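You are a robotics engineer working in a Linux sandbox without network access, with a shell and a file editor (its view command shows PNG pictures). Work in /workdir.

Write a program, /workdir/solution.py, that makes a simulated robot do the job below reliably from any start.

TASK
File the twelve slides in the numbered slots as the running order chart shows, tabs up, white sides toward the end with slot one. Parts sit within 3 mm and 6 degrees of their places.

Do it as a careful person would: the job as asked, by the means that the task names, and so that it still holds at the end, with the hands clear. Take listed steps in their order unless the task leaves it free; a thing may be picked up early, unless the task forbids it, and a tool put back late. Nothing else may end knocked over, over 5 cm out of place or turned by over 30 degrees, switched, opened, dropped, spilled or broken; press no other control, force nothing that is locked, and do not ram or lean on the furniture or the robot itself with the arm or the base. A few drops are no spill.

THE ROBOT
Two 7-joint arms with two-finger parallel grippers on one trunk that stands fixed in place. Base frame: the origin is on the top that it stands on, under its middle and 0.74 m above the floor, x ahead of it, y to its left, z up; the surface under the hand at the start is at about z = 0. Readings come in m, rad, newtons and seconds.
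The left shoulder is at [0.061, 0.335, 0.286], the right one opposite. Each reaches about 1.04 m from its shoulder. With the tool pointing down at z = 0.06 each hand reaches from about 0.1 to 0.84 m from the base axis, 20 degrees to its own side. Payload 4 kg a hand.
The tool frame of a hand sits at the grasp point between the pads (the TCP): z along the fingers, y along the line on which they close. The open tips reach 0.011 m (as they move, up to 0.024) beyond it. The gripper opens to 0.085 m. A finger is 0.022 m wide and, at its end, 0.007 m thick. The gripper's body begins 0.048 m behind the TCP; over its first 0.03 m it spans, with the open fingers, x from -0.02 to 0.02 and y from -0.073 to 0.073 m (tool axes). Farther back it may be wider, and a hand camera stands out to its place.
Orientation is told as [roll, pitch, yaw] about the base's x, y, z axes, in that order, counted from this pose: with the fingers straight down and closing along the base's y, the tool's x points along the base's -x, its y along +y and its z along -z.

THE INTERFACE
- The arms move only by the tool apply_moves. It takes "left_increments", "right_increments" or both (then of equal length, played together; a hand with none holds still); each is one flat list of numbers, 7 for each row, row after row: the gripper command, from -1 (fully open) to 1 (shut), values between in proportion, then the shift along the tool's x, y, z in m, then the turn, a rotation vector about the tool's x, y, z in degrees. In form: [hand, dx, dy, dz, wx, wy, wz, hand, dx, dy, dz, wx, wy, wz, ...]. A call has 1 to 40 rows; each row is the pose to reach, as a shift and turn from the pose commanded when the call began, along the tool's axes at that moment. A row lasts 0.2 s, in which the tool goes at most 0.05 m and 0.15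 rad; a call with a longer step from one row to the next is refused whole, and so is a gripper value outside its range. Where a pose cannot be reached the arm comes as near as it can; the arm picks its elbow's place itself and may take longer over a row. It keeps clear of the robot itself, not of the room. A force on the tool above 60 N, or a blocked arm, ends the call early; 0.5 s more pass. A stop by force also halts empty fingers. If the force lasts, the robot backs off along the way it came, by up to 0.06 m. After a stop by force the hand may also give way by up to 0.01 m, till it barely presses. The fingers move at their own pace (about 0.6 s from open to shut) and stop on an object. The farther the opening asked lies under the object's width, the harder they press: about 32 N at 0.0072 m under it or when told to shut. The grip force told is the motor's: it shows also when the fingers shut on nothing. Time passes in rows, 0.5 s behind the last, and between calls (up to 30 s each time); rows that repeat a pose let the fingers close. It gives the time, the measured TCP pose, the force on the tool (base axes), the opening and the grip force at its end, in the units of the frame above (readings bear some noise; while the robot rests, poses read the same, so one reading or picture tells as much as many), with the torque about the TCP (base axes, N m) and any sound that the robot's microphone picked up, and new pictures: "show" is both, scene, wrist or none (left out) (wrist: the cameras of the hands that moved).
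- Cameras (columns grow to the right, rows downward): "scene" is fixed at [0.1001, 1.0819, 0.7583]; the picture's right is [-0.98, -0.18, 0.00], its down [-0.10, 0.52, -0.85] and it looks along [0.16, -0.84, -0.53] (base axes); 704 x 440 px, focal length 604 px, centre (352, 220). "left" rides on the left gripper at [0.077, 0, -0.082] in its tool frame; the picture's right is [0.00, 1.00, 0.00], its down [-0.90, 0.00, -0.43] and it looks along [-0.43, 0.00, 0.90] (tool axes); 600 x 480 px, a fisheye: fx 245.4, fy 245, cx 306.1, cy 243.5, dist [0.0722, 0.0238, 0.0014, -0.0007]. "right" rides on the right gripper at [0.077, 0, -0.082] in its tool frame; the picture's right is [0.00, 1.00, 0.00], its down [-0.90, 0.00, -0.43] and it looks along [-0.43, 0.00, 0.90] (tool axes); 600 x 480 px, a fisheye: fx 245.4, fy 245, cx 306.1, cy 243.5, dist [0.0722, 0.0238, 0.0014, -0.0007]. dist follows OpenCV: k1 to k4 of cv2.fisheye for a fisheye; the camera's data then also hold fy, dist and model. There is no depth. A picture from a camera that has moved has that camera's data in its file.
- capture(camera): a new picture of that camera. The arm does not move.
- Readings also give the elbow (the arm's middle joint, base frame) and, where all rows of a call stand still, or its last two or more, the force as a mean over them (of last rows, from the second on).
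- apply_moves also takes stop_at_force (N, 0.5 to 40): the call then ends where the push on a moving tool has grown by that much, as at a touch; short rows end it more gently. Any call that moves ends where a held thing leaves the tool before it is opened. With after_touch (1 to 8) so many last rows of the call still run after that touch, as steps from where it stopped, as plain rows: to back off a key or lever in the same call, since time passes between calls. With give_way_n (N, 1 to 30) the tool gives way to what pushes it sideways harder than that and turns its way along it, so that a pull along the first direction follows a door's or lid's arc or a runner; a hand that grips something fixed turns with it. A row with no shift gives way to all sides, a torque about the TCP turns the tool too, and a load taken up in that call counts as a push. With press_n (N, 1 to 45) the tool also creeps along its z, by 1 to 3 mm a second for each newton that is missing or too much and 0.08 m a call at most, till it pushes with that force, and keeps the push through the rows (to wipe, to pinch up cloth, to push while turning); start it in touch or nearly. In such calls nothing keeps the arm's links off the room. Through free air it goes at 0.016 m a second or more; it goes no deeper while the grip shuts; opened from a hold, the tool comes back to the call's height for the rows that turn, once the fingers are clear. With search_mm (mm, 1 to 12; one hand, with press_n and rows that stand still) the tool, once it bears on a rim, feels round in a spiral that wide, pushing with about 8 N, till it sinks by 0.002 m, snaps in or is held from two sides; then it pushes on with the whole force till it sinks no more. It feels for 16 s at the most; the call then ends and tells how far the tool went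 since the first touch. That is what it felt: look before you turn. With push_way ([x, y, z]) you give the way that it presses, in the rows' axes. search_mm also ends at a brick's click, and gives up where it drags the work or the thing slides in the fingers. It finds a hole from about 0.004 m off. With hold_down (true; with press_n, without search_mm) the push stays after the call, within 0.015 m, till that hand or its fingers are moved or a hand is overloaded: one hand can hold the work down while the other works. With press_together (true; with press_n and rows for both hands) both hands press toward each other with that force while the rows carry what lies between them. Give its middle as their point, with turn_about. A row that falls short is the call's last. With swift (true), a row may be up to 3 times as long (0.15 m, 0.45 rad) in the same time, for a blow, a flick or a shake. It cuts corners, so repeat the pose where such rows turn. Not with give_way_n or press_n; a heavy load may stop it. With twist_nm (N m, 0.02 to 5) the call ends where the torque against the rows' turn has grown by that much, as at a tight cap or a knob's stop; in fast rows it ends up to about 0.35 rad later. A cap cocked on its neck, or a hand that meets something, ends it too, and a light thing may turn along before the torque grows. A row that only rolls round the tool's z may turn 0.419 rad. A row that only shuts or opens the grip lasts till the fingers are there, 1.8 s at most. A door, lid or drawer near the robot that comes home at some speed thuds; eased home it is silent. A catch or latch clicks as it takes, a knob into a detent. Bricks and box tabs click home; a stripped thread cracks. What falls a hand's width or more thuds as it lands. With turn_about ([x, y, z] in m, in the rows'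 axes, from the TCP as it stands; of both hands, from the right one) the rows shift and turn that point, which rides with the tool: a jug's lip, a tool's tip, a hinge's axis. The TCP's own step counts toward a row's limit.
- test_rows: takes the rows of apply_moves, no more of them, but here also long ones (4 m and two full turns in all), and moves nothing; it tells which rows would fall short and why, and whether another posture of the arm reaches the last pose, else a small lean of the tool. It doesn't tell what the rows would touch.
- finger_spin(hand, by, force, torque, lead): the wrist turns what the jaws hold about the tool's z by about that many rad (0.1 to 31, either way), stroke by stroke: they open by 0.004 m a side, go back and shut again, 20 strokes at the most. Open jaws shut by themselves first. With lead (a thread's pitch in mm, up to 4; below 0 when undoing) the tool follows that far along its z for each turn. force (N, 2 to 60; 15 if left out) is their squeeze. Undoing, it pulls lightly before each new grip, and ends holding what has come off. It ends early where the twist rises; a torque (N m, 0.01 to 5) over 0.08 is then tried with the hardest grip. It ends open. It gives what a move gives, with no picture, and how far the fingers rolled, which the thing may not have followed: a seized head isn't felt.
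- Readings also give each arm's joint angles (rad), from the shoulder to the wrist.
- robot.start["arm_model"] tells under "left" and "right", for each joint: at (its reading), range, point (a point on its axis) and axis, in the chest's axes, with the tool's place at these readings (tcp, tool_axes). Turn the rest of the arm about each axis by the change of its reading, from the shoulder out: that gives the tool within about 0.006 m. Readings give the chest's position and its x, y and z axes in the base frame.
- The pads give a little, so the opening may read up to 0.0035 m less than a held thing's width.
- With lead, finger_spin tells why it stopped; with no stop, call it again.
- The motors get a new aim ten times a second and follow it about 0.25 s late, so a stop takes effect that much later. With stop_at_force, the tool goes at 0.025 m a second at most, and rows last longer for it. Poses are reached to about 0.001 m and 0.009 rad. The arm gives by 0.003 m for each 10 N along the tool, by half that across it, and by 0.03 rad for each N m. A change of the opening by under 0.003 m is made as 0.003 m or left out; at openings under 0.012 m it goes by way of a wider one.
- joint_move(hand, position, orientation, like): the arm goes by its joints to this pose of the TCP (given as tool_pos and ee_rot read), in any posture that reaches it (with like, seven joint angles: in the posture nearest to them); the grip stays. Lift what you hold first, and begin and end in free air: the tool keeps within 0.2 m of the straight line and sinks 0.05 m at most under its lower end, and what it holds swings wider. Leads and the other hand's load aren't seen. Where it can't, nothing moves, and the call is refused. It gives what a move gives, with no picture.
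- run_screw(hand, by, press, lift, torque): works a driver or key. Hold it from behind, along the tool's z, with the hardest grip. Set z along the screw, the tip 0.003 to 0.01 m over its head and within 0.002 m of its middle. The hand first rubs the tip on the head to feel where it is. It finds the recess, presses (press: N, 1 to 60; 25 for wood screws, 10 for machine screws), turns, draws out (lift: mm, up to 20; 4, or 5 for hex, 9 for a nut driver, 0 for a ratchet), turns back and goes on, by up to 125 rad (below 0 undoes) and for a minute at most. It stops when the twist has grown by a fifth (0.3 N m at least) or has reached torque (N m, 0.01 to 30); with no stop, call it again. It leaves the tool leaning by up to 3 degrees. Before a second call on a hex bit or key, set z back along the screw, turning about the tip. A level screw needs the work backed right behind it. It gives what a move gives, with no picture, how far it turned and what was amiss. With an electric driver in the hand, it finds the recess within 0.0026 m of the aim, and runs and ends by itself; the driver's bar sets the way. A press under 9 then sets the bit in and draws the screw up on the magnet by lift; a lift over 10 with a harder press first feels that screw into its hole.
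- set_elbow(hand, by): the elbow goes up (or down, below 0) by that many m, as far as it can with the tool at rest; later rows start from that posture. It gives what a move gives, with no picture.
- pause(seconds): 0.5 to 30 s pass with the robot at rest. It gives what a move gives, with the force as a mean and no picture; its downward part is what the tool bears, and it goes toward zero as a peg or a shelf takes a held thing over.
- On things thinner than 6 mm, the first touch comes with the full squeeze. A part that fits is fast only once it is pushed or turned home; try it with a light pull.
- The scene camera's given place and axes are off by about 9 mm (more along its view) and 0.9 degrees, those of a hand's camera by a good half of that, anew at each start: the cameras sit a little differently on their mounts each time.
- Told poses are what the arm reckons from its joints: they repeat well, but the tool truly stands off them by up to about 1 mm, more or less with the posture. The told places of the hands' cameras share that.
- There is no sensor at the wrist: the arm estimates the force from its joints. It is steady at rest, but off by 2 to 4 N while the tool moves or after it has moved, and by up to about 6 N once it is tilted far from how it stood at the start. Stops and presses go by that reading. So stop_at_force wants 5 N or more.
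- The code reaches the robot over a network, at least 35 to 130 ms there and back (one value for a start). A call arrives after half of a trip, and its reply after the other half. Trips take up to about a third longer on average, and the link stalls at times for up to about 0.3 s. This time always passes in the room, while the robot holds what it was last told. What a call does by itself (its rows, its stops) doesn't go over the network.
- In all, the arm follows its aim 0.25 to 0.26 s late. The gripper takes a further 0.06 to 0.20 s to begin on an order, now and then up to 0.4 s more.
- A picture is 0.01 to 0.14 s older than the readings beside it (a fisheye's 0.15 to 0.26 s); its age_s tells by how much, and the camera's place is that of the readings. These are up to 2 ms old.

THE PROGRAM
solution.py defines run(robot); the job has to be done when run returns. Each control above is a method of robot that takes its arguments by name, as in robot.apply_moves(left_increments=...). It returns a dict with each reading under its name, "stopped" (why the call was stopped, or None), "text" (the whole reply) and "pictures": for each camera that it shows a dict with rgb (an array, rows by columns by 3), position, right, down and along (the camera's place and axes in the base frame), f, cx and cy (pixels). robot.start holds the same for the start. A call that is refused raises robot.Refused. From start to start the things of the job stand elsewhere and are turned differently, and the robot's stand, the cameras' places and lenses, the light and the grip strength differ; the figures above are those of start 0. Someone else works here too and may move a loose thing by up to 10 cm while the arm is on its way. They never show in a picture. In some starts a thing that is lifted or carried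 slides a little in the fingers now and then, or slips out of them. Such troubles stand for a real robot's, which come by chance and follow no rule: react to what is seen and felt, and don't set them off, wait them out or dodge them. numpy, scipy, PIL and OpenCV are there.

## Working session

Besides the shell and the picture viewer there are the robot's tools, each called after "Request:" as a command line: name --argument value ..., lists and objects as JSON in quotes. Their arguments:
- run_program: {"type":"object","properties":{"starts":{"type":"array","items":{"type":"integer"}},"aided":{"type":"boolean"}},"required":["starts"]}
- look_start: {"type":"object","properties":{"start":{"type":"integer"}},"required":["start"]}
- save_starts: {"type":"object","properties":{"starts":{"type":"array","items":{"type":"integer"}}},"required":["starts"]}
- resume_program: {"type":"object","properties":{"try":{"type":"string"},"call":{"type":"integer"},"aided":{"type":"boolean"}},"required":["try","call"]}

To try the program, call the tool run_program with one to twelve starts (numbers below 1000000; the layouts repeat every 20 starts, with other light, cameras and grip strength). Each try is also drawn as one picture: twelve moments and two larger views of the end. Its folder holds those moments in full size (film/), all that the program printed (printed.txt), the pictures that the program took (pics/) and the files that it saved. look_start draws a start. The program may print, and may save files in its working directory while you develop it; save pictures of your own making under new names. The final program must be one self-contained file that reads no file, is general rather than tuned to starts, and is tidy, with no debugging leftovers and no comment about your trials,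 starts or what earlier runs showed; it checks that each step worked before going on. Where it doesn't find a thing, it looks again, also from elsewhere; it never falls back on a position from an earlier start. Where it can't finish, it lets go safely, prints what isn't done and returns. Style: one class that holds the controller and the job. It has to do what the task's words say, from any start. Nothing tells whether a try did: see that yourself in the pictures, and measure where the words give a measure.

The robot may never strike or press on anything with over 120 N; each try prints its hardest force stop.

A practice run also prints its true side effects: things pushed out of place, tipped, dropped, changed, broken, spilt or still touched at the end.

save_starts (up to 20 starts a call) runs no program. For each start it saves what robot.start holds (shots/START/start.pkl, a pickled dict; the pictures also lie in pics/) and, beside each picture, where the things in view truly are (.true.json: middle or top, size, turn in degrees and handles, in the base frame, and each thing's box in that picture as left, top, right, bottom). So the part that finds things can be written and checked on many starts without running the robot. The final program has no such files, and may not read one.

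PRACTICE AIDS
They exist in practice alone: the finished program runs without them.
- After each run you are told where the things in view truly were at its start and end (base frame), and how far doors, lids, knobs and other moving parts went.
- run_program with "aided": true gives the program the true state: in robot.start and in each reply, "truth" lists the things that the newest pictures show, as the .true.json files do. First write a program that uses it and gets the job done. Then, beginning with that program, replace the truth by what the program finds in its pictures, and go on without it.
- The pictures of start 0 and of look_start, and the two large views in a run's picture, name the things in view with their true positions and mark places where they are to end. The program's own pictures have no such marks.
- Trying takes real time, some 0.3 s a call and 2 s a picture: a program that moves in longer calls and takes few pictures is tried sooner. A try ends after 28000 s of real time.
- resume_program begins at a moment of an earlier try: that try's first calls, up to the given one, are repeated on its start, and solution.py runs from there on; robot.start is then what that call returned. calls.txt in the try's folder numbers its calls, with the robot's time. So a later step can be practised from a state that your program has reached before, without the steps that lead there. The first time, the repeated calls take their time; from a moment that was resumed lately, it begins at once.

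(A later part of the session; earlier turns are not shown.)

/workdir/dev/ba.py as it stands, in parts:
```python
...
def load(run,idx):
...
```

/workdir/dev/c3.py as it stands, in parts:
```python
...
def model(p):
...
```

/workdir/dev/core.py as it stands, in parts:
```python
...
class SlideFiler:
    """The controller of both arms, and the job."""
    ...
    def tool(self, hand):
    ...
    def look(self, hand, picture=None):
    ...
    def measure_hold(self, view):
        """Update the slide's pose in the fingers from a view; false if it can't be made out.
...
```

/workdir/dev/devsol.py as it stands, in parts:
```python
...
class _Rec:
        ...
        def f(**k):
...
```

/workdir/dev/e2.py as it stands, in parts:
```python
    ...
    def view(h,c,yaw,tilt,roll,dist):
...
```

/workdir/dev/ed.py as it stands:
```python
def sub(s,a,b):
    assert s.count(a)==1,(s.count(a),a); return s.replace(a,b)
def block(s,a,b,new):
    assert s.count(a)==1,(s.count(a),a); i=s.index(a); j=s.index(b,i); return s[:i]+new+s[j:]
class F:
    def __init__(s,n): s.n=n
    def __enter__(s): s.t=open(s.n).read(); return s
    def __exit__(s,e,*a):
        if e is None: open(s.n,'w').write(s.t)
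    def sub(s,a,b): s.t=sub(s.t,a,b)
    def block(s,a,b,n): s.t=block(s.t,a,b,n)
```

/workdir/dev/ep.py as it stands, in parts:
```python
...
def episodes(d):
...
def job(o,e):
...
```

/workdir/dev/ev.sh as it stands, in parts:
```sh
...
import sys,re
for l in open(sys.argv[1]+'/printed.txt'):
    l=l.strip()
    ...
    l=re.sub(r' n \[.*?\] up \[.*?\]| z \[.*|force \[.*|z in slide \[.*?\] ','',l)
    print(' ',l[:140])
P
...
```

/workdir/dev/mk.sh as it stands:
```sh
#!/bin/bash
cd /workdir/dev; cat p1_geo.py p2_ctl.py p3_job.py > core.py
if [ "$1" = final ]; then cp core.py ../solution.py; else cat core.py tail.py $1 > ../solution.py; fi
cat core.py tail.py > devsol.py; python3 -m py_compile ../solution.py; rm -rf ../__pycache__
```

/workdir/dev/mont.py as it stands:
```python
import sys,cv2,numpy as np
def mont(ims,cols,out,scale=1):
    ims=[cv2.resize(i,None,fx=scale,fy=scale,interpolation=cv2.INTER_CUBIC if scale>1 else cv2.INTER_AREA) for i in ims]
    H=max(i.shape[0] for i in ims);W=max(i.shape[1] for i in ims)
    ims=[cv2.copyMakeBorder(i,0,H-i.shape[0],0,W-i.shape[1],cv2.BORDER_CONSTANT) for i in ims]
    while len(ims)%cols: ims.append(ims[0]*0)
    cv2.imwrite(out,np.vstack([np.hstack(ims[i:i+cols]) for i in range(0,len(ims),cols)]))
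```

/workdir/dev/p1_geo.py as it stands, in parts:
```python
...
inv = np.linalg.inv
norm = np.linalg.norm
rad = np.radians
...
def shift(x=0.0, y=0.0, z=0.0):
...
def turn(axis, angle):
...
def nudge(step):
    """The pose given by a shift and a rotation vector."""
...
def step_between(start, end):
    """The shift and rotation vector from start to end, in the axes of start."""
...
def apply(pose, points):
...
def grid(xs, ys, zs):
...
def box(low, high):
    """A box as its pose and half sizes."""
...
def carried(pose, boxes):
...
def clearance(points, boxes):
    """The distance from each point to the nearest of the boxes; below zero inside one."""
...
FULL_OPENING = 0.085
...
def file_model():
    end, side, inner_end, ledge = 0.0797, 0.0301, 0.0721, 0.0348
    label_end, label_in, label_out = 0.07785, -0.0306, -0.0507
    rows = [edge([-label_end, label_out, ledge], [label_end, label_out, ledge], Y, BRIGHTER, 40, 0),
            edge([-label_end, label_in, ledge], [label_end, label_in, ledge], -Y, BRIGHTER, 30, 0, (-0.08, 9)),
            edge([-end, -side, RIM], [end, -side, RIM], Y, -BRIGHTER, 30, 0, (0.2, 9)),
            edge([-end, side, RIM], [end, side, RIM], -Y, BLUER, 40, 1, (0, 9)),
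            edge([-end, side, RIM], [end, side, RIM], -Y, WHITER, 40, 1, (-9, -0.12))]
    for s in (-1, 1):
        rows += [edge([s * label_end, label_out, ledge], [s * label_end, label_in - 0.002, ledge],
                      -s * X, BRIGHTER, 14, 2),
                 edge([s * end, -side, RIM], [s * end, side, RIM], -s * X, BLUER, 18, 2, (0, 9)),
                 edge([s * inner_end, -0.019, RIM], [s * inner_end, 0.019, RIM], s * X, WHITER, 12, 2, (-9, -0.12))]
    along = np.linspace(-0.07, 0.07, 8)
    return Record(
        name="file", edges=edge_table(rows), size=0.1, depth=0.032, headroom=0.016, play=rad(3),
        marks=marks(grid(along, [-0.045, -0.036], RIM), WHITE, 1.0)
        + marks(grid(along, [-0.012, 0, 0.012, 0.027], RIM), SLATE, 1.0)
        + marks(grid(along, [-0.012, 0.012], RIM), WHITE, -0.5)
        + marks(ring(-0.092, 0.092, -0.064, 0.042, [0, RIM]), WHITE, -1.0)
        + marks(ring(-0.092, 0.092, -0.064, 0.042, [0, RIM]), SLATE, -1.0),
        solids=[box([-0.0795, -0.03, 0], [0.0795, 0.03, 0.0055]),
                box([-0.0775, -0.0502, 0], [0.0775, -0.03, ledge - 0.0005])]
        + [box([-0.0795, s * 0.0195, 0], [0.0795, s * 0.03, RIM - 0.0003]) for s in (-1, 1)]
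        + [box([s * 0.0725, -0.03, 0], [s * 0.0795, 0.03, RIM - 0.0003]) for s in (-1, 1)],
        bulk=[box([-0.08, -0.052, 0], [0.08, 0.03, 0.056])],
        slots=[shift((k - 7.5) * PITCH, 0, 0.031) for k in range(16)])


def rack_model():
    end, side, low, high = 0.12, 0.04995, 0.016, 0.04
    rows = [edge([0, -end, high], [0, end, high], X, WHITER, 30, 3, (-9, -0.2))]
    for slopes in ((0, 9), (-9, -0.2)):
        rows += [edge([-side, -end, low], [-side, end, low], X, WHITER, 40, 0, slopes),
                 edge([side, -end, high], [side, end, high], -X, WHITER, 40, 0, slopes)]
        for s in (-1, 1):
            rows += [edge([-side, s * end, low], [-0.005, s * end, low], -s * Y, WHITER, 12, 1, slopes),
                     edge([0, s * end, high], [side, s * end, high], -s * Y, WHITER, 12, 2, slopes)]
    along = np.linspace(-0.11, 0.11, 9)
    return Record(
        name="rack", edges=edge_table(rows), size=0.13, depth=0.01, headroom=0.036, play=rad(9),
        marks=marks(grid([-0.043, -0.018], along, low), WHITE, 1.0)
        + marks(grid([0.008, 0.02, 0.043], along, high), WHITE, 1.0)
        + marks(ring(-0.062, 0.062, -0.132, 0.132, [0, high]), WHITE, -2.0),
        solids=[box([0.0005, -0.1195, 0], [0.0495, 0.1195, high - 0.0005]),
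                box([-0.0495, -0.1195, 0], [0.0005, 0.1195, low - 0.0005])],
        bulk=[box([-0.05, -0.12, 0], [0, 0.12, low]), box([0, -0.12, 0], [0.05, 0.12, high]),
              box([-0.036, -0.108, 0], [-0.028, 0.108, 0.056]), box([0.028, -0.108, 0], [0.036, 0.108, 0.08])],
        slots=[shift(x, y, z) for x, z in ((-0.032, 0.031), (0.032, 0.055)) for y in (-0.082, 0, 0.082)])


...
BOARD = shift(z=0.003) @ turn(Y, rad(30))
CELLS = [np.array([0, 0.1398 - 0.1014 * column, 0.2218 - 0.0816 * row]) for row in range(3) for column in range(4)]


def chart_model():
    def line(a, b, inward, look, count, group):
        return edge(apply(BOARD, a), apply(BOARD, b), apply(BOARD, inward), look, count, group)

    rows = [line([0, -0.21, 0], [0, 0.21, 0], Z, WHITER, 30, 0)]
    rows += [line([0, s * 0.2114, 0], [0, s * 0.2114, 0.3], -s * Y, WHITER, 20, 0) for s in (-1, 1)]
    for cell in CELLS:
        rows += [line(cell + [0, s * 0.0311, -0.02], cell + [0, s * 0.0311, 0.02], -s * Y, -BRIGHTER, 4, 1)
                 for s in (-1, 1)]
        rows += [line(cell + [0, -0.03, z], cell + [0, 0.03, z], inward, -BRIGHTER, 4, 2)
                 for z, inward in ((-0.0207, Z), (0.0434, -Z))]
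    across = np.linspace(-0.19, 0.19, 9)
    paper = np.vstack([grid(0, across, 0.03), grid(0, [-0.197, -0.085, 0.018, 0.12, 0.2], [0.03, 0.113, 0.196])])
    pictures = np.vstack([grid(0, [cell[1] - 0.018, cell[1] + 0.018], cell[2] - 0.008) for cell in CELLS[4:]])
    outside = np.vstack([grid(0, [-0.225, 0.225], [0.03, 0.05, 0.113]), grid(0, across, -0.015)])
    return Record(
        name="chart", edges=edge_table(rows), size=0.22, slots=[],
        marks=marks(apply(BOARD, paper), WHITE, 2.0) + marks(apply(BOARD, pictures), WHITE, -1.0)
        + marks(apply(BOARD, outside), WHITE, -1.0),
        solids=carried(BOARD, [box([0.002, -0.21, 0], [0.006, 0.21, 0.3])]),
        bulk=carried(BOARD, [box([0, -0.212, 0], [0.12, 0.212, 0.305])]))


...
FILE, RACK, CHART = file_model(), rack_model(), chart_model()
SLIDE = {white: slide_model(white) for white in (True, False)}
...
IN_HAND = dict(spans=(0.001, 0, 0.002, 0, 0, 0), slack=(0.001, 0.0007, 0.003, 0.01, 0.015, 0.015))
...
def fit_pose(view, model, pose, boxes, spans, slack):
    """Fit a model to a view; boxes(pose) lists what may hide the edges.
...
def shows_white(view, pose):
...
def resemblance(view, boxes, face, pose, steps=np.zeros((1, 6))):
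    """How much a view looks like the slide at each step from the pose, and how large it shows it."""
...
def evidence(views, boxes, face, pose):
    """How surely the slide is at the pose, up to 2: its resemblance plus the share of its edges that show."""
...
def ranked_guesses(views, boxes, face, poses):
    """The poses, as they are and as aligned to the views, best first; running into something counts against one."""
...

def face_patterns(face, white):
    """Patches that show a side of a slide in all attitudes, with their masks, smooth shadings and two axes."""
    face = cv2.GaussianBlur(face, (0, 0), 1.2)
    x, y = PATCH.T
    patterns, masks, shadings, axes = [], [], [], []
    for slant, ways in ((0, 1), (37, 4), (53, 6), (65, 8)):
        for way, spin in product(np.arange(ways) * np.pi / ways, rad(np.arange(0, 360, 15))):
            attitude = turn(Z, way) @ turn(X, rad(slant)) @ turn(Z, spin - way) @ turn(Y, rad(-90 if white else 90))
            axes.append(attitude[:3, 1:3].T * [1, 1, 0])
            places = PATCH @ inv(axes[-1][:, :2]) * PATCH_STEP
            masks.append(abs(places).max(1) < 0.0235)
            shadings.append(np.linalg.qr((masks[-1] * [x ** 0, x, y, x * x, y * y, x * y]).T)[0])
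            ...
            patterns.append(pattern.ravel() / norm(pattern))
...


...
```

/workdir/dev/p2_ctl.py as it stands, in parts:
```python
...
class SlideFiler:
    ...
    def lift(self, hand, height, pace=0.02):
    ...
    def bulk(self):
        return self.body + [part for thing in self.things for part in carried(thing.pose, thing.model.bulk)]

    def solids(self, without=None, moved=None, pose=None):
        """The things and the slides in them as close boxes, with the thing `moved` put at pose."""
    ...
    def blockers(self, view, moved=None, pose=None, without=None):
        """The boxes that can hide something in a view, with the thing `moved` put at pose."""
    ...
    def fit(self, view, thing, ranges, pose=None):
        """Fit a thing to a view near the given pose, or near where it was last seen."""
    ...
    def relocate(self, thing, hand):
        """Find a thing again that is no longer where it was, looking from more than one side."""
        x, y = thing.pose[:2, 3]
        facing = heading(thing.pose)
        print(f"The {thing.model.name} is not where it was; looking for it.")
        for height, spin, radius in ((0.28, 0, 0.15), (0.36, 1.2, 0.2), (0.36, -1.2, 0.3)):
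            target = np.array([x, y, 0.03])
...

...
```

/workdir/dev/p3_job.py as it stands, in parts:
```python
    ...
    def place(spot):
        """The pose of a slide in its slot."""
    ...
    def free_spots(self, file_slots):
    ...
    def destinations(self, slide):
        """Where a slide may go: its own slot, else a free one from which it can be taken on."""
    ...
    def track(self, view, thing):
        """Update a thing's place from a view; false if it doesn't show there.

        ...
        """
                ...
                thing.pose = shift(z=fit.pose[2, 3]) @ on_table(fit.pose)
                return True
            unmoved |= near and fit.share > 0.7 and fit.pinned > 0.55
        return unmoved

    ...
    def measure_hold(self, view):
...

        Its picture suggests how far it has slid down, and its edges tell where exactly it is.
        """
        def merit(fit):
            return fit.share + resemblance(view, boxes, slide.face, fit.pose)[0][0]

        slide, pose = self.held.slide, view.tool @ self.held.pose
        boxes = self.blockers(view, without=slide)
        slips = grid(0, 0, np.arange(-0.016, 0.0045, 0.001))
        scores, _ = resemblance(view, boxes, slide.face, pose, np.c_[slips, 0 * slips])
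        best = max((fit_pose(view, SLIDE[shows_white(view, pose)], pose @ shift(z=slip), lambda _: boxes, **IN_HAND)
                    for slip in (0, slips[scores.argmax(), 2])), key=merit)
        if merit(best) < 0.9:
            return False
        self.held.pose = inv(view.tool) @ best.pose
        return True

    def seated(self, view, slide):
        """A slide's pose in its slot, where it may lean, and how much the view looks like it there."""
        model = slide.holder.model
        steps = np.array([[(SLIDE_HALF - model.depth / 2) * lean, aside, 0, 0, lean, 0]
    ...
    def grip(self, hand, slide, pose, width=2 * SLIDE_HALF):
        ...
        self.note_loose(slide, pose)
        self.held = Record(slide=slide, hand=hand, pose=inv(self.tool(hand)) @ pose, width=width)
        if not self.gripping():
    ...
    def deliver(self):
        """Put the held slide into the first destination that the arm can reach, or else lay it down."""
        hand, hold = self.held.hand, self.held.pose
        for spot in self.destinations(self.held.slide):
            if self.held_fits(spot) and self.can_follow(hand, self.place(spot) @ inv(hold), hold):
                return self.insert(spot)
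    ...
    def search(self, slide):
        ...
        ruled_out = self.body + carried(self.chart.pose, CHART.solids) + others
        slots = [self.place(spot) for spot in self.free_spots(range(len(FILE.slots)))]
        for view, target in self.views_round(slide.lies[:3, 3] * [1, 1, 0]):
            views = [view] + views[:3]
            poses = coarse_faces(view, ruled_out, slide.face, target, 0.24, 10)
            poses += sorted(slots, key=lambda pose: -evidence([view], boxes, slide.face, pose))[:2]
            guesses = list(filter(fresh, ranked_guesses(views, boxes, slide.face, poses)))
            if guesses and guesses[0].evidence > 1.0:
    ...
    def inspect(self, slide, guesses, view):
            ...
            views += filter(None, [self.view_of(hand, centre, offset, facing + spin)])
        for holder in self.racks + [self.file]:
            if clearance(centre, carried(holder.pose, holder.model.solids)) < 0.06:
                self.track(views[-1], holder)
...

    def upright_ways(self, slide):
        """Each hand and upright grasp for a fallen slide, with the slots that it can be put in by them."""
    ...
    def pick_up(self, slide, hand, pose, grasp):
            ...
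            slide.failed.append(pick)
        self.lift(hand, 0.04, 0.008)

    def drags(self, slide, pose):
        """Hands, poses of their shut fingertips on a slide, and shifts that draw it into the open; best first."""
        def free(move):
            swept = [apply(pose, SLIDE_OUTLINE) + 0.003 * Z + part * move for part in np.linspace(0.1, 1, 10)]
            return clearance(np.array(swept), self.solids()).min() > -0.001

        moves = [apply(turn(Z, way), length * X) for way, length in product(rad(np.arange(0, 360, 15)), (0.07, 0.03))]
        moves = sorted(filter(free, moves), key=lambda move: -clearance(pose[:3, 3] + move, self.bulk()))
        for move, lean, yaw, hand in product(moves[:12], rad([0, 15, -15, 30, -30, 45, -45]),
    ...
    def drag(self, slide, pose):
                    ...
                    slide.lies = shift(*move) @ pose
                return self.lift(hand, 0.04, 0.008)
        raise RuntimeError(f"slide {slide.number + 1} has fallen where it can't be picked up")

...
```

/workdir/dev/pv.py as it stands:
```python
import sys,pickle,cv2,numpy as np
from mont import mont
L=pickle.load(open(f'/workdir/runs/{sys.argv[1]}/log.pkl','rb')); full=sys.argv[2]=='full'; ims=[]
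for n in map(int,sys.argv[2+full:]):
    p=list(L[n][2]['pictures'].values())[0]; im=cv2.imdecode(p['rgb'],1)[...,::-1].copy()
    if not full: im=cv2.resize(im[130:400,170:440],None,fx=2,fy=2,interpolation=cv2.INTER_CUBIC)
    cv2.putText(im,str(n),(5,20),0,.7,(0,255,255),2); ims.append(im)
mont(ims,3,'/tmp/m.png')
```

```bash
cd /workdir/dev; export OMP_NUM_THREADS=1 OPENBLAS_NUM_THREADS=1; python3 zz.py 019_start61,0.331,0.084,0.048,149,180 019_start67,0.228,0.358,0.041,222,250 019_start67,0.228,0.358,0.041,250,282; cp /tmp/m.png /tmp/m1.png; python3 pv.py 019_start67 291 294 299; python3 - <<'E'
import cv2,numpy as np
a=cv2.imread('/tmp/m1.png'); b=cv2.imread('/tmp/m.png'); b=cv2.resize(b,(a.shape[1],b.shape[0]*a.shape[1]//b.shape[1])); cv2.imwrite('/tmp/m.png',np.vstack([a,b]))
E
cat f3.py
```

```text
# the true pose of an episode by brute force from the true centre, and how the coarse stage ranks it in each view
from ep import *
from scipy.spatial.transform import Rotation
def true_pose(d,ei):
    c=f'cache/tp_{d}_{ei}.pkl'
    if os.path.exists(c): return pickle.load(open(c,'rb'))
    o=episodes(d); e=o['E'][ei]; j,V=job(o,e); f=j.slides[e['k']].face; T=np.array(e['true']['centre']); boxes=j.solids()
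    V=sorted([v for v in V if N.in_sight(v,T[None],[]).all()],key=lambda v:N.norm(v.camera[:3,3]-T))[:7]
    p0=N.shift(*T); rv=Rotation.random(3000,random_state=0); keep=abs(np.degrees(np.arccos(rv.as_matrix()[:,2,2]))-e['true']['tilt'])<12; best=[]
    for r in rv[keep].as_rotvec():
        p=p0@N.nudge(np.r_[0,0,0,r]); R=[N.resemblance(v,[],f,p) for v in V]; best.append((sum(a[0]*b for a,b in R),r))
    P=[p0@N.nudge(np.r_[0,0,0,r]) for _,r in sorted(best,key=lambda b:-b[0])[:6]]
    if e['found'] is not None: P.append(e['found'])
    G=[g for g in N.ranked_guesses(V,boxes,f,P) if N.norm(g.pose[:3,3]-T)<.005]; G=N.ranked_guesses(V,boxes,f,[g.pose for g in G[:2]])
    pickle.dump(G[0],open(c,'wb')); return G[0]
if __name__=='__main__':
    d,ei=sys.argv[1],int(sys.argv[2]); g=true_pose(d,ei); o=episodes(d); e=o['E'][ei]; j,V=job(o,e); f=j.slides[e['k']].face; T=g.pose[:3,3]; boxes=j.solids(); print('evidence %.2f'%g.evidence,g.pose[:3].round(2).tolist())
    others=[p for y in j.slides if y.holder for p in N.carried(j.place(y),[N.SLIDE_BOX])]; ruled=j.body+N.carried(j.chart.pose,N.CHART.solids)+others
    for v in V:
        r,size=N.resemblance(v,boxes,f,g.pose)
        if size<.25: continue
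        P=N.coarse_faces(v,ruled,f,T*[1,1,0],.24,60); px=N.project(v,T[None])[0]
        hit=[i//2 for i,p in enumerate(P) if N.norm(N.project(v,p[None,:3,3])[0]-px)<5 and N.norm(N.step_between(p,g.pose)[3:])<.5]
        print(v.no,'white' if N.shows_white(v,g.pose) else 'dark','res %.2f size %.2f ev %.2f dist %.2f'%(r[0],size,N.evidence([v],boxes,f,g.pose),N.norm(v.camera[:3,3]-T)),'rank',hit[:1],flush=True)
```

View /tmp/m.png

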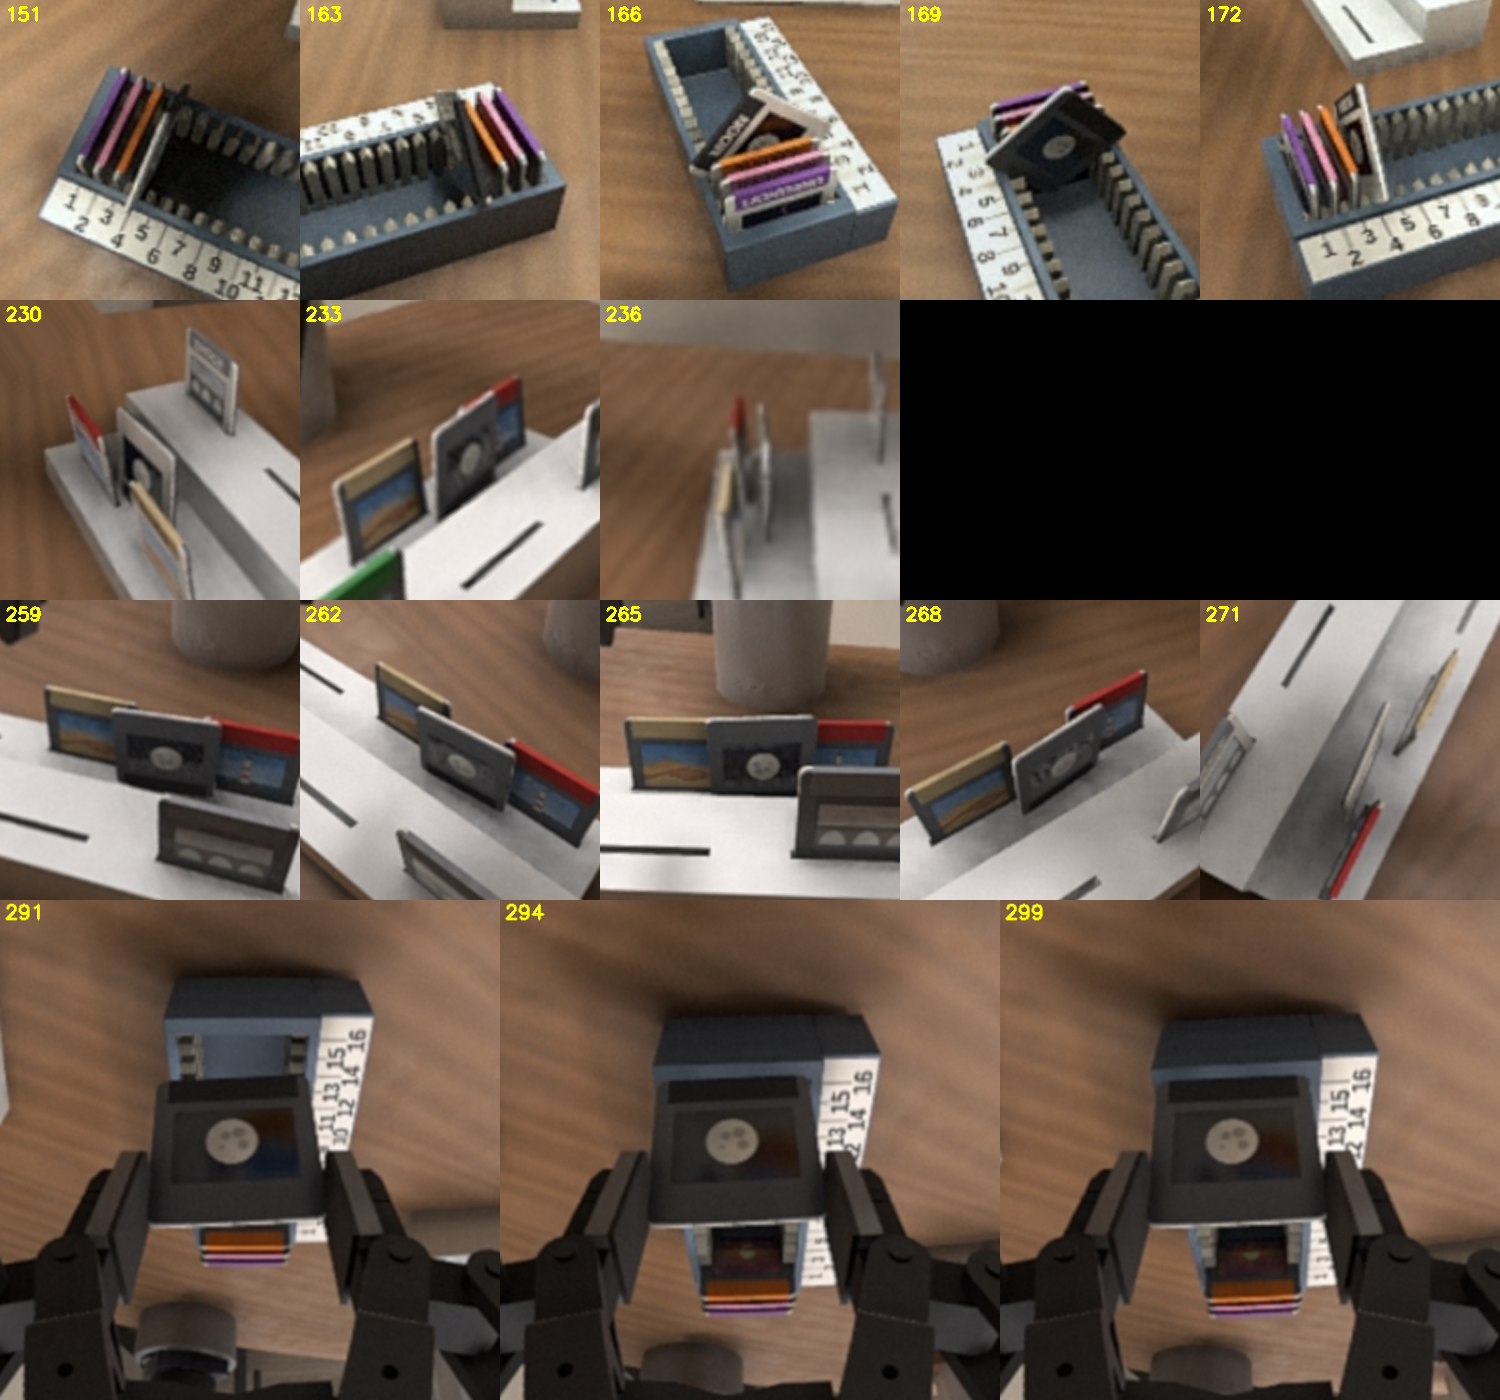

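```bash
cd /workdir/dev; export OMP_NUM_THREADS=1 OPENBLAS_NUM_THREADS=1; python3 - <<'E'
from ed import F
with F('p1_geo.py') as f:
    f.sub("        bulk=[box([-0.08, -0.052, 0], [0.08, 0.03, 0.056])],\n","")
    f.sub('''        bulk=[box([-0.05, -0.12, 0], [0, 0.12, low]), box([0, -0.12, 0], [0.05, 0.12, high]),
              box([-0.036, -0.108, 0], [-0.028, 0.108, 0.056]), box([0.028, -0.108, 0], [0.036, 0.108, 0.08])],
''','')
    f.sub('''[0.006, 0.21, 0.3])]),
        bulk=carried(BOARD, [box([0, -0.212, 0], [0.12, 0.212, 0.305])]))''','''[0.006, 0.21, 0.3])]))''')
    f.sub("for column in range(4)]\n","for column in range(4)]\nCHART_STAND = carried(BOARD, [box([0, -0.212, 0], [0.12, 0.212, 0.305])])\n")
    f.sub("depth=0.032, headroom=0.016, play=rad(3),","depth=0.032, headroom=0.016, play=rad(3), perch=0.017,")
    f.sub("depth=0.01, headroom=0.036, play=rad(9),","depth=0.01, headroom=0.036, play=rad(9), perch=0.008,")
    f.sub('''def face_patterns(''','''def quarter_turns(pose):
    return [pose @ turn(X, quarter * np.pi / 2) for quarter in range(4)]


def slot_guesses(view, boxes, face, seats, count):
    """The likeliest poses of a slide in one of the seats, any way up, or perched askew on it; best first.

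    Each seat is a pose, and how much higher a slide is that has caught there on a corner.
    """
    askew = np.array([[0, 0, 0, angle, 0, 0] for angle in rad([-15, -10, -5, 0, 5, 10, 15])])
    guesses = []
    for seat, perch in seats:
        for start, steps in ((seat, askew[3:4]), (seat @ shift(z=perch) @ turn(X, np.pi / 4), askew)):
            for pose in quarter_turns(start):
                scores, size = resemblance(view, boxes, face, pose, steps)
                guesses.append((scores.max() * size / (size + 0.08), pose @ nudge(steps[scores.argmax()])))
    poses = [pose for _, pose in sorted(guesses, key=lambda guess: -guess[0])[:10 * count]]
    return sorted(poses, key=lambda pose: -evidence([view], boxes, face, pose))[:count]


def face_patterns(''')
with F('p2_ctl.py') as f:
    f.sub('''        return self.body + [part for thing in self.things for part in carried(thing.pose, thing.model.bulk)]
''','''        return self.solids() + (carried(self.chart.pose, CHART_STAND) if self.chart else [])
''')
    f.sub('''        print(f"The {thing.model.name} is not where it was; looking for it.")
''','')
    f.sub("Find a thing again that is no longer where it was,","Find a thing again that may no longer be where it was,")
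with F('p3_job.py') as f:
    f.sub('''            return True
        if not self.relocate(thing, view.hand):''','''            return True
        print(f"The {thing.model.name} is not where it was; looking for it.")
        if not self.relocate(thing, view.hand):''')
    f.block('        def merit(fit):\n            return fit.share','        self.held.pose = inv(view.tool)','''        def merit(fit):
            return fit.share + resemblance(view, boxes, slide.face, fit.pose)[0][0]

        def fits(pose):
            scores, _ = resemblance(view, boxes, slide.face, pose, np.c_[slips, 0 * slips])
            return [fit_pose(view, SLIDE[shows_white(view, pose)], pose @ shift(z=slip), lambda _: boxes, **IN_HAND)
                    for slip in (0, slips[scores.argmax(), 2])]

        slide, slips = self.held.slide, grid(0, 0, np.arange(-0.016, 0.0045, 0.001))
        boxes = self.blockers(view, without=slide)
        expected, *turned = quarter_turns(view.tool @ self.held.pose)
        best = max(fits(expected), key=merit)
        if merit(best) < 1.25:
            best = max([best] + [fit for pose in turned for fit in fits(pose) if merit(fit) > 1.25], key=merit)
        if merit(best) < 0.9:
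            return False
''')
    f.sub("Its picture suggests how far it has slid down, and its edges tell where exactly it is.\n","Its picture suggests how far it has slid down, and its edges tell where exactly it is. If it\n        matches poorly, it may have been picked up another way up than it seemed.\n")
    f.sub('''        slots = [self.place(spot) for spot in self.free_spots(range(len(FILE.slots)))]
''','''        seats = [(self.place(spot), spot.holder.model.perch) for spot in self.free_spots(range(len(FILE.slots)))]
''')
    f.sub('''            poses += sorted(slots, key=lambda pose: -evidence([view], boxes, slide.face, pose))[:2]
''','''            poses += slot_guesses(view, boxes, slide.face, seats, 3)
''')
    f.block('        for holder in self.racks + [self.file]:\n            if clearance(centre','    def upright_ways','''        for holder in self.holders_near(centre):
            self.track(views[-1], holder)
        poses = [guess.pose for guess in guesses if norm(guess.pose[:3, 3] - centre) < 0.04]
        best, second, third, *_ = ranked_guesses(views, self.solids(), slide.face, poses[:12] + quarter_turns(poses[0])[1:])
        return ranked_guesses(views, self.solids(), slide.face, quarter_turns(best.pose) + [second.pose, third.pose])[0]

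    def holders_near(self, point):
        return [holder for holder in self.racks + [self.file]
                if clearance(point, carried(holder.pose, holder.model.solids)) < 0.06]

''')
    f.sub('''        moves = [apply(turn(Z, way), length * X) for way, length in product(rad(np.arange(0, 360, 15)), (0.07, 0.03))]
''','''        lengths = (0.07, 0.03) if pose[2, 3] < 0.005 else (0.03, 0.015)       # what it lies on may come along
        moves = [apply(turn(Z, way), length * X) for way, length in product(rad(np.arange(0, 360, 15)), lengths)]
''')
    f.sub('''                return self.lift(hand, 0.04, 0.008)
        raise''','''                self.lift(hand, 0.04, 0.008)
                self.opening[hand] = FULL_OPENING
                for holder in self.holders_near(pose[:3, 3]):
                    self.relocate(holder, hand)
                return
        raise''')
E
./mk.sh; ./mk.sh final; cat f2.py
```

```text
# offline: the guesses that each recorded view of an episode gives
from ep import *
import time
d,ei=sys.argv[1],int(sys.argv[2]); o=episodes(d); e=o['E'][ei]; j,V=job(o,e); x=j.slides[e['k']]; T=np.array(e['true']['centre'])
boxes=j.solids(); others=[p for y in j.slides if y.holder for p in N.carried(j.place(y),[N.SLIDE_BOX])]; ruled=j.body+N.carried(j.chart.pose,N.CHART.solids)+others
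slots=[j.place(s) for s in j.free_spots(range(16))]; views=[]
for v in V[:int(sys.argv[3])]:
    t=time.time(); views=[v]+views[:3]; P=N.coarse_faces(v,ruled,x.face,T*[1,1,0],.24,10); P+=sorted(slots,key=lambda p:-N.evidence([v],boxes,x.face,p))[:2]
    G=N.ranked_guesses(views,boxes,x.face,P); print(v.no,'%.0fs'%(time.time()-t),['%.2f/%.0f'%(g.evidence,1e3*N.norm(g.pose[:3,3]-T)) for g in G[:6]],flush=True)
```

```bash
cd /workdir/dev; export OMP_NUM_THREADS=1 OPENBLAS_NUM_THREADS=1; python3 - <<'E'
from ed import F
with F('f2.py') as f:
    f.sub("slots=[j.place(s) for s in","slots=[(j.place(s),s.holder.model.perch) for s in")
    f.sub("P+=sorted(slots,key=lambda p:-N.evidence([v],boxes,x.face,p))[:2]","P+=N.slot_guesses(v,boxes,x.face,slots,3)")
    f.sub("for g in G[:6]]","for g in G[:3]]")
E
(python3 f2.py 019_start61 1 9 > /tmp/a.txt; python3 f2.py 017_start55 0 7 >> /tmp/a.txt) & 
cat > f4.py <<'E'
from ep import *
o=episodes('019_start67'); e=o['E'][2]; j,V=job(o,e); x=j.slides[3]; W=[v for v in V if v.no in (259,262,265,268)]
for g in N.ranked_guesses(W,j.solids(),x.face,N.quarter_turns(e['found'])): print('%.2f'%g.evidence,g.pose[:3,3].round(4),g.pose[:3,2].round(2))
E
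python3 f4.py; python3 f2.py 019_start67 2 12; wait; cat /tmp/a.txt
```

```text
1.23 [0.2266 0.3574 0.0407] [-0.18 -0.11 -0.98]
1.21 [0.2256 0.359  0.0396] [0.21 0.1  0.97]
1.21 [0.2259 0.359  0.0399] [0.21 0.1  0.97]
1.18 [0.2259 0.359  0.0399] [-0.21 -0.1  -0.97]
1.08 [0.2263 0.3588 0.0409] [ 0.27 -0.96  0.07]
1.05 [0.2259 0.359  0.0399] [ 0.24 -0.97  0.04]
1.01 [0.2264 0.3576 0.0397] [-0.25  0.97 -0.07]
1.01 [0.2259 0.359  0.0399] [-0.24  0.97 -0.04]
224 6s ['0.97/307', '0.89/306', '0.78/312']
227 8s ['0.89/68', '0.87/65', '0.83/71']
230 10s ['0.84/9', '0.73/280', '0.71/293']
233 12s ['0.81/158', '0.77/36', '0.71/311']
236 13s ['0.70/18', '0.62/13', '0.57/21']
240 11s ['1.30/0', '0.78/20', '0.77/146']
243 11s ['0.77/297', '0.59/243', '0.58/240']
247 11s ['0.72/177', '0.68/160', '0.63/130']
250 11s ['0.97/13', '0.72/14', '0.71/168']
253 11s ['0.90/171', '0.77/167', '0.74/215']
256 12s ['0.99/98', '0.95/115', '0.95/178']
259 12s ['1.04/3', '0.97/2', '0.89/113']
151 8s ['1.04/13', '1.01/187', '0.98/11']
154 11s ['0.97/4', '0.95/182', '0.89/1']
157 11s ['0.91/29', '0.90/21', '0.87/20']
160 14s ['1.22/2', '1.07/115', '0.98/28']
163 14s ['0.77/10', '0.76/98', '0.75/97']
166 13s ['1.27/2', '1.15/3', '1.11/1']
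169 14s ['1.42/2', '1.33/1', '1.26/2']
172 14s ['1.44/2', '1.27/2', '1.23/2']
175 14s ['1.40/2', '1.38/2', '1.33/1']
136 8s ['1.13/86', '1.08/83', '1.06/41']
139 10s ['0.93/176', '0.91/115', '0.90/178']
142 12s ['0.86/176', '0.86/136', '0.73/105']
145 13s ['1.41/192', '0.89/181', '0.83/185']
148 13s ['1.04/189', '0.93/184', '0.78/173']
151 12s ['0.86/15', '0.82/182', '0.78/183']
154 12s ['1.26/4', '1.26/1', '1.20/5']
```

```bash
cd /workdir/dev; export OMP_NUM_THREADS=1 OPENBLAS_NUM_THREADS=1; cat > f5.py <<'E'
from ep import *
d='019_start67'; o=episodes(d); e=o['E'][2]; j,V=job(o,e); x=j.slides[3]; L=pickle.load(open(f'/workdir/runs/{d}/log.pkl','rb'))
def rd(i):
    while L[i][0]!='apply_moves': i-=1
    return L[i][2]
print([(i,L[i][0],round(rd(i)['left_finger_gap'],3)) for i in range(284,292)])
j.reading=rd(287); hold=N.inv(j.tool('left'))@e['found']
for no in (291,294,299,364):
    j.reading=rd(no); p=dict(L[no][2]['pictures']['left']); p['rgb']=cv2.imdecode(p['rgb'],1); v=j.look('left',p)
    j.held=N.Record(slide=x,hand='left',pose=hold,width=.05); ok=j.measure_hold(v); s=N.step_between(hold,j.held.pose); print(no,ok,(s[:3]*1e3).round(1),np.degrees(s[3:]).round(),'%.2f'%N.evidence([v],j.solids(),x.face,v.tool@j.held.pose))
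E
python3 f5.py
```

```text
[(284, 'apply_moves', 0.06), (285, 'apply_moves', 0.06), (286, 'apply_moves', 0.06), (287, 'apply_moves', 0.05), (288, 'apply_moves', 0.05), (289, 'test_rows', 0.05), (290, 'apply_moves', 0.05), (291, 'capture', 0.05)]
291 True [1.2 1.3 5.2] [-179.   -1.    0.] 1.23
294 True [1.6 1.5 5.4] [-179.   -1.    1.] 1.16
299 True [-2.3  0.6  1.9] [0. 1. 0.] 0.95
364 True [2.1 1.5 6. ] [-179.   -2.   -1.] 1.17
```

```bash
cd /workdir/dev; export OMP_NUM_THREADS=1 OPENBLAS_NUM_THREADS=1; python3 - <<'E'
from ed import F
with F('p3_job.py') as f:
    f.sub('''            best = max([best] + [fit for pose in turned for fit in fits(pose) if merit(fit) > 1.25], key=merit)
''','''            other = max((fit for pose in turned for fit in fits(pose)), key=merit)
            best = other if merit(other) > merit(best) + 0.15 else best
''')
    f.sub("pose=inv(self.tool(hand)) @ pose, width=width)","pose=inv(self.tool(hand)) @ pose, width=width, tries=0)")
    f.sub('''        """Put the held slide into the first destination that the arm can reach, or else lay it down."""
        hand, hold = self.held.hand, self.held.pose
        for spot in self.destinations(self.held.slide):
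''','''        """Put the held slide into the first destination that the arm can reach; failing that, lay it down."""
        hand, hold = self.held.hand, self.held.pose
        self.held.tries += 1
        for spot in self.destinations(self.held.slide) if self.held.tries < 5 else ():
''')
E
./mk.sh; ./mk.sh final; python3 f5.py; python3 g2.py | cut -c1-100; python3 g4.py | head -8
```

```text
[(284, 'apply_moves', 0.06), (285, 'apply_moves', 0.06), (286, 'apply_moves', 0.06), (287, 'apply_moves', 0.05), (288, 'apply_moves', 0.05), (289, 'test_rows', 0.05), (290, 'apply_moves', 0.05), (291, 'capture', 0.05)]
291 True [1.2 1.3 5.2] [-179.   -1.    0.] 1.23
294 True [1.6 1.5 5.4] [-179.   -1.    1.] 1.16
299 True [1.6 1.3 4.8] [-179.   -1.    0.] 1.19
364 True [2.1 1.5 6. ] [-179.   -2.   -1.] 1.17
41 slant 10 t 2.5 overlap 0.0004 [(np.float64(10.7), 'r', False, 0.05, 20), (np.float64(10.8), 'r', 
   drag ('left', array([0.   , 0.015, 0.   ])) 0.1
1 diamond 40 t 2.3 overlap 0.0062 [(np.float64(11.9), 'r', False, 0.068, 7), (np.float64(11.9), 'l',
   drag None 0.8
2 low step 22 t 1.6 overlap 0.0015 [(np.float64(14.1), 'r', False, 0.05, 19), (np.float64(14.1), 'r'
   drag ('left', array([-0.029,  0.008,  0.   ])) 0.0
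8 boxed 0 t 0.8 overlap 0.0000 []
   drag ('right', array([0.03, 0.  , 0.  ])) 0.1
5 in file 76 t 2.0 overlap -0.0001 [(np.float64(9.9), 'r', False, 0.05, 25), (np.float64(9.9), 'l', 
   drag ('left', array([ 0.008, -0.013,  0.   ])) 0.0
54 lean 374 t 4.9 overlap -0.0002 [(np.float64(2.6), 'l', True, 0.05, 46), (np.float64(2.6), 'l', Tr
   drag ('right', array([-0.008, -0.029,  0.   ])) 0.0
55 diamond 26 t 3.0 overlap 0.0022 [(np.float64(12.2), 'l', False, 0.05, 40), (np.float64(12.2), 'l'
   drag ('left', array([0.   , 0.015, 0.   ])) 0.0
4104
0.0052 4 right 0 -20 225 True 0.0088
0.0049 0 left 0 30 30 True 0.0086
0.0049 0 right 0 30 30 True 0.0086
0.0049 1 left 0 -30 210 True 0.0086
0.0049 1 right 0 -30 210 True 0.0086
0.0046 4 right 0 20 60 True 0.0088
0.0046 4 right 0 -20 240 True 0.0088
0.0041 1 right 0 -30 255 True 0.0086
```

```bash
cd /workdir/dev; cat > x_move.py <<'E'

_mv = Record(rng=None, todo=None)
def _fake(s, thing, tag):
    for _ in range(200):
        r = _mv.rng.uniform(.03, .1); a = _mv.rng.uniform(0, 7); pose = shift(r * np.cos(a), r * np.sin(a)) @ thing.pose @ turn(Z, _mv.rng.uniform(-.3, .3))
        pts = apply(pose, np.vstack([apply(c, grid([-h[0], 0, h[0]], [-h[1], 0, h[1]], 0)) for c, h in thing.model.solids]))
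        if clearance(pts, s.body + [b for t in s.things if t is not thing for b in carried(t.pose, t.model.solids)]).min() > .025 and .15 < pose[0, 3] < .45 + .2 * (thing is s.chart):
            print('  FAKE', tag, thing.model.name, 'by %.3f' % r, 'true', thing.pose[:2, 3].round(4), 'call', len(s.robot.log)); thing.pose = pose; return
def _wrap(name, before):
    old = getattr(SlideFiler, name)
    def new(s, *a):
        if _mv.rng is None:
            _mv.rng = np.random.default_rng(int(np.asarray(s.robot.start['pictures']['scene']['rgb']).sum())); k = _mv.rng.choice(12, 6, replace=False).tolist(); _mv.todo = {('f', n) for n in k[:3]} | {('i', n) for n in k[3:]} | {'rack', 'chart'}
        before(s, *a); return old(s, *a)
    setattr(SlideFiler, name, new)
def _once(key, s, thing):
    if key in _mv.todo: _mv.todo.remove(key); _fake(s, thing, key)
_wrap('plan', lambda s, slide: _once(('f', slide.number), s, slide.holder))
_wrap('deliver', lambda s: _once(('i', s.held.slide.number), s, s.file))
_wrap('study_rack', lambda s, hand, rack: _once('rack', s, rack))
_wrap('read_chart', lambda s: _once('chart', s, s.chart))
_rl = SlideFiler.relocate
def _relocate(s, thing, hand):
    ok = _rl(s, thing, hand); print('  RELOC', thing.model.name, ok, thing.pose[:2, 3].round(4), 'call', len(s.robot.log)); return ok
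SlideFiler.relocate = _relocate
E
./mk.sh x_move.py; python3 - <<'E'
from ed import F
with F('ev.sh') as f:
    f.sub("for l in open","cur='0'; stops=0\nfor l in open")
    f.sub("    print(' ',l[:140])","""    if l.startswith(('SOUND','insert rack','LAY','The file is not','The rack is not')) and 'False' not in l or l.startswith('PICK') and 'held True' in l: continue
    m=re.match(r'inspect #\\d+ guess \\S+ .* -> (\\S+)',l)
    if m and float(m[1])>1.45: continue
    m=re.match(r'FOUND call (\\d+) \\[(.*?)\\] true \\[(.*?)\\] yaw \\S+ tilt (\\d+)',l)
    if m:
        a=list(map(float,m[2].split())); b=list(map(float,m[3].split(','))); e=max(abs(x-y) for x,y in zip(a,b))
        if e<.0025 and b[2]<.003: continue
        l='FOUND %s [%s] tilt %s err %.0f'%(m[1],m[3],m[4],e*1e3)
    if 'stop: force' in l:
        stops+=1; print(l.split()[0] if stops<25 else '',end=''); continue
    print(' ',l[:130])""")
E
```

```text
(no output)
```

Request:
run_program --starts '[70,71,72]' --aided true

```text
start 70: the program ran to its end; ended at 548 s after 380 calls; force stops 0; side effects: none; picture: runs/020_start70/film.png
truly, at the start (base frame, m): slide file middle [0.212, 0.001, 0.019], turned 19.0 degrees; lightning slide middle [0.282, -0.327, 0.031], turned -55.0 degrees; rainbow slide middle [0.24, 0.216, 0.031], turned -112.0 degrees; sunset slide middle [0.335, -0.29, 0.055], turned -55.0 degrees; moon slide middle [0.33, 0.267, 0.055], turned -112.0 degrees; lighthouse slide middle [0.302, 0.368, 0.031], turned -112.0 degrees; mountain slide middle [0.289, -0.223, 0.055], turned -55.0 degrees; oak slide middle [0.299, 0.192, 0.055], turned -112.0 degrees; sailboat slide middle [0.382, -0.358, 0.055], turned -55.0 degrees; dunes slide middle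 [0.271, 0.292, 0.031], turned -112.0 degrees; barn slide middle [0.236, -0.259, 0.031], turned -55.0 degrees; bridge slide middle [0.361, 0.343, 0.055], turned -112.0 degrees; sunflower slide middle [0.329, -0.394, 0.031], turned -55.0 degrees; running order chart middle [0.631, -0.117, 0.133], turned -80.0 degrees; viewing rack middle [0.309, -0.308, 0.02], turned -55.0 degrees; pen pot middle [0.69, -0.55, 0.049], turned -90.0 degrees
truly, at the end (base frame, m): slide file middle [0.212, 0.001, 0.019], turned 19.0 degrees; lightning slide middle [0.144, -0.01, 0.031], turned -71.0 degrees; rainbow slide middle [0.152, -0.008, 0.031], turned -71.0 degrees; sunset slide middle [0.161, -0.005, 0.031], turned -71.0 degrees; moon slide middle [0.17, -0.002, 0.031], turned -71.0 degrees; lighthouse slide middle [0.179, 0.001, 0.031], turned -71.0 degrees; mountain slide middle [0.186, 0.005, 0.031], turned -71.0 degrees; oak slide middle [0.195, 0.007, 0.031], turned -71.0 degrees; sailboat slide middle [0.204, 0.011, 0.031], turned -71.0 degrees; dunes slide middle [0.212, 0.013, 0.031], turned -71.0 degrees; barn slide middle [0.221, 0.016, 0.031], turned -71.0 degrees; bridge slide middle [0.229, 0.019, 0.031], turned -71.0 degrees; sunflower slide middle [0.238, 0.022, 0.031], turned -71.0 degrees

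start 71: the program ran to its end; ended at 477 s after 347 calls; force stops 0; side effects: none; picture: runs/020_start71/film.png
truly, at the start (base frame, m): slide file middle [0.206, -0.095, 0.019], turned -30.0 degrees; lightning slide middle [0.317, -0.308, 0.031], turned -114.0 degrees; rainbow slide middle [0.284, 0.078, 0.031], turned -61.0 degrees; sunset slide middle [0.376, -0.333, 0.055], turned -114.0 degrees; moon slide middle [0.3, 0.181, 0.055], turned -61.0 degrees; lighthouse slide middle [0.205, 0.222, 0.031], turned -61.0 degrees; mountain slide middle [0.408, -0.258, 0.055], turned -114.0 degrees; oak slide middle [0.34, 0.109, 0.055], turned -61.0 degrees; sailboat slide middle [0.343, -0.408, 0.055], turned -114.0 degrees; dunes slide middle [0.244, 0.15, 0.031], turned -61.0 degrees; barn slide middle [0.35, -0.232, 0.031], turned -114.0 degrees; bridge slide middle [0.261, 0.253, 0.055], turned -61.0 degrees; sunflower slide middle [0.284, -0.383, 0.031], turned -114.0 degrees; running order chart middle [0.567, -0.037, 0.133], turned -87.0 degrees; pen pot middle [0.59, -0.55, 0.049], turned -90.0 degrees; viewing rack middle [0.346, -0.32, 0.02], turned -114.0 degrees
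truly, at the end (base frame, m): slide file middle [0.206, -0.095, 0.019], turned -29.0 degrees; lightning slide middle [0.152, -0.052, 0.031], turned -119.0 degrees; rainbow slide middle [0.16, -0.056, 0.031], turned -119.0 degrees; sunset slide middle [0.168, -0.06, 0.031], turned -119.0 degrees; moon slide middle [0.176, -0.065, 0.031], turned -119.0 degrees; lighthouse slide middle [0.184, -0.069, 0.031], turned -119.0 degrees; mountain slide middle [0.191, -0.074, 0.031], turned -119.0 degrees; oak slide middle [0.199, -0.079, 0.031], turned -119.0 degrees; sailboat slide middle [0.208, -0.082, 0.031], turned -119.0 degrees; dunes slide middle [0.215, -0.087, 0.031], turned -119.0 degrees; barn slide middle [0.223, -0.092, 0.031], turned -119.0 degrees; bridge slide middle [0.132, -0.132, 0.002], turned 154.0 degrees; sunflower slide middle [0.284, -0.382, 0.031], turned -113.0 degrees; pen pot middle [0.59, -0.55, 0.049], turned -90.0 degrees

start 72: the program ran to its end; ended at 468 s after 319 calls; force stops 0; side effects: none; picture: runs/020_start72/film.png
truly, at the start (base frame, m): slide file middle [0.416, -0.011, 0.019], turned 34.0 degrees; lightning slide middle [0.351, -0.26, 0.031], turned -116.0 degrees; rainbow slide middle [0.285, 0.249, 0.031], turned -53.0 degrees; sunset slide middle [0.409, -0.288, 0.055], turned -116.0 degrees; moon slide middle [0.287, 0.353, 0.055], turned -53.0 degrees; lighthouse slide middle [0.187, 0.38, 0.031], turned -53.0 degrees; mountain slide middle [0.445, -0.215, 0.055], turned -116.0 degrees; oak slide middle [0.336, 0.287, 0.055], turned -53.0 degrees; sailboat slide middle [0.372, -0.362, 0.055], turned -116.0 degrees; dunes slide middle [0.236, 0.315, 0.031], turned -53.0 degrees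; barn slide middle [0.388, -0.186, 0.031], turned -116.0 degrees; bridge slide middle [0.238, 0.418, 0.055], turned -53.0 degrees; sunflower slide middle [0.315, -0.333, 0.031], turned -116.0 degrees; viewing rack middle [0.38, -0.274, 0.02], turned -116.0 degrees; running order chart middle [0.671, 0.034, 0.133], turned -91.0 degrees; pen pot middle [0.69, -0.5, 0.049], turned -90.0 degrees
truly, at the end (base frame, m): slide file middle [0.416, -0.011, 0.019], turned 34.0 degrees; lightning slide middle [0.355, -0.04, 0.031], turned -56.0 degrees; rainbow slide middle [0.362, -0.035, 0.031], turned -56.0 degrees; sunset slide middle [0.369, -0.03, 0.031], turned -56.0 degrees; moon slide middle [0.377, -0.024, 0.031], turned -56.0 degrees; lighthouse slide middle [0.384, -0.02, 0.031], turned -56.0 degrees; mountain slide middle [0.392, -0.015, 0.031], turned -56.0 degrees; oak slide middle [0.295, 0.12, 0.002], turned -90.0 degrees; sailboat slide middle [0.372, -0.362, 0.055], turned -116.0 degrees; dunes slide middle [0.236, 0.314, 0.031], turned -53.0 degrees; barn slide middle [0.388, -0.186, 0.031], turned -116.0 degrees; bridge slide middle [0.238, 0.418, 0.055], turned -53.0 degrees; sunflower slide middle [0.315, -0.333, 0.031], turned -116.0 degrees; viewing rack middle [0.262, 0.334, 0.02], turned -53.0 degrees
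```

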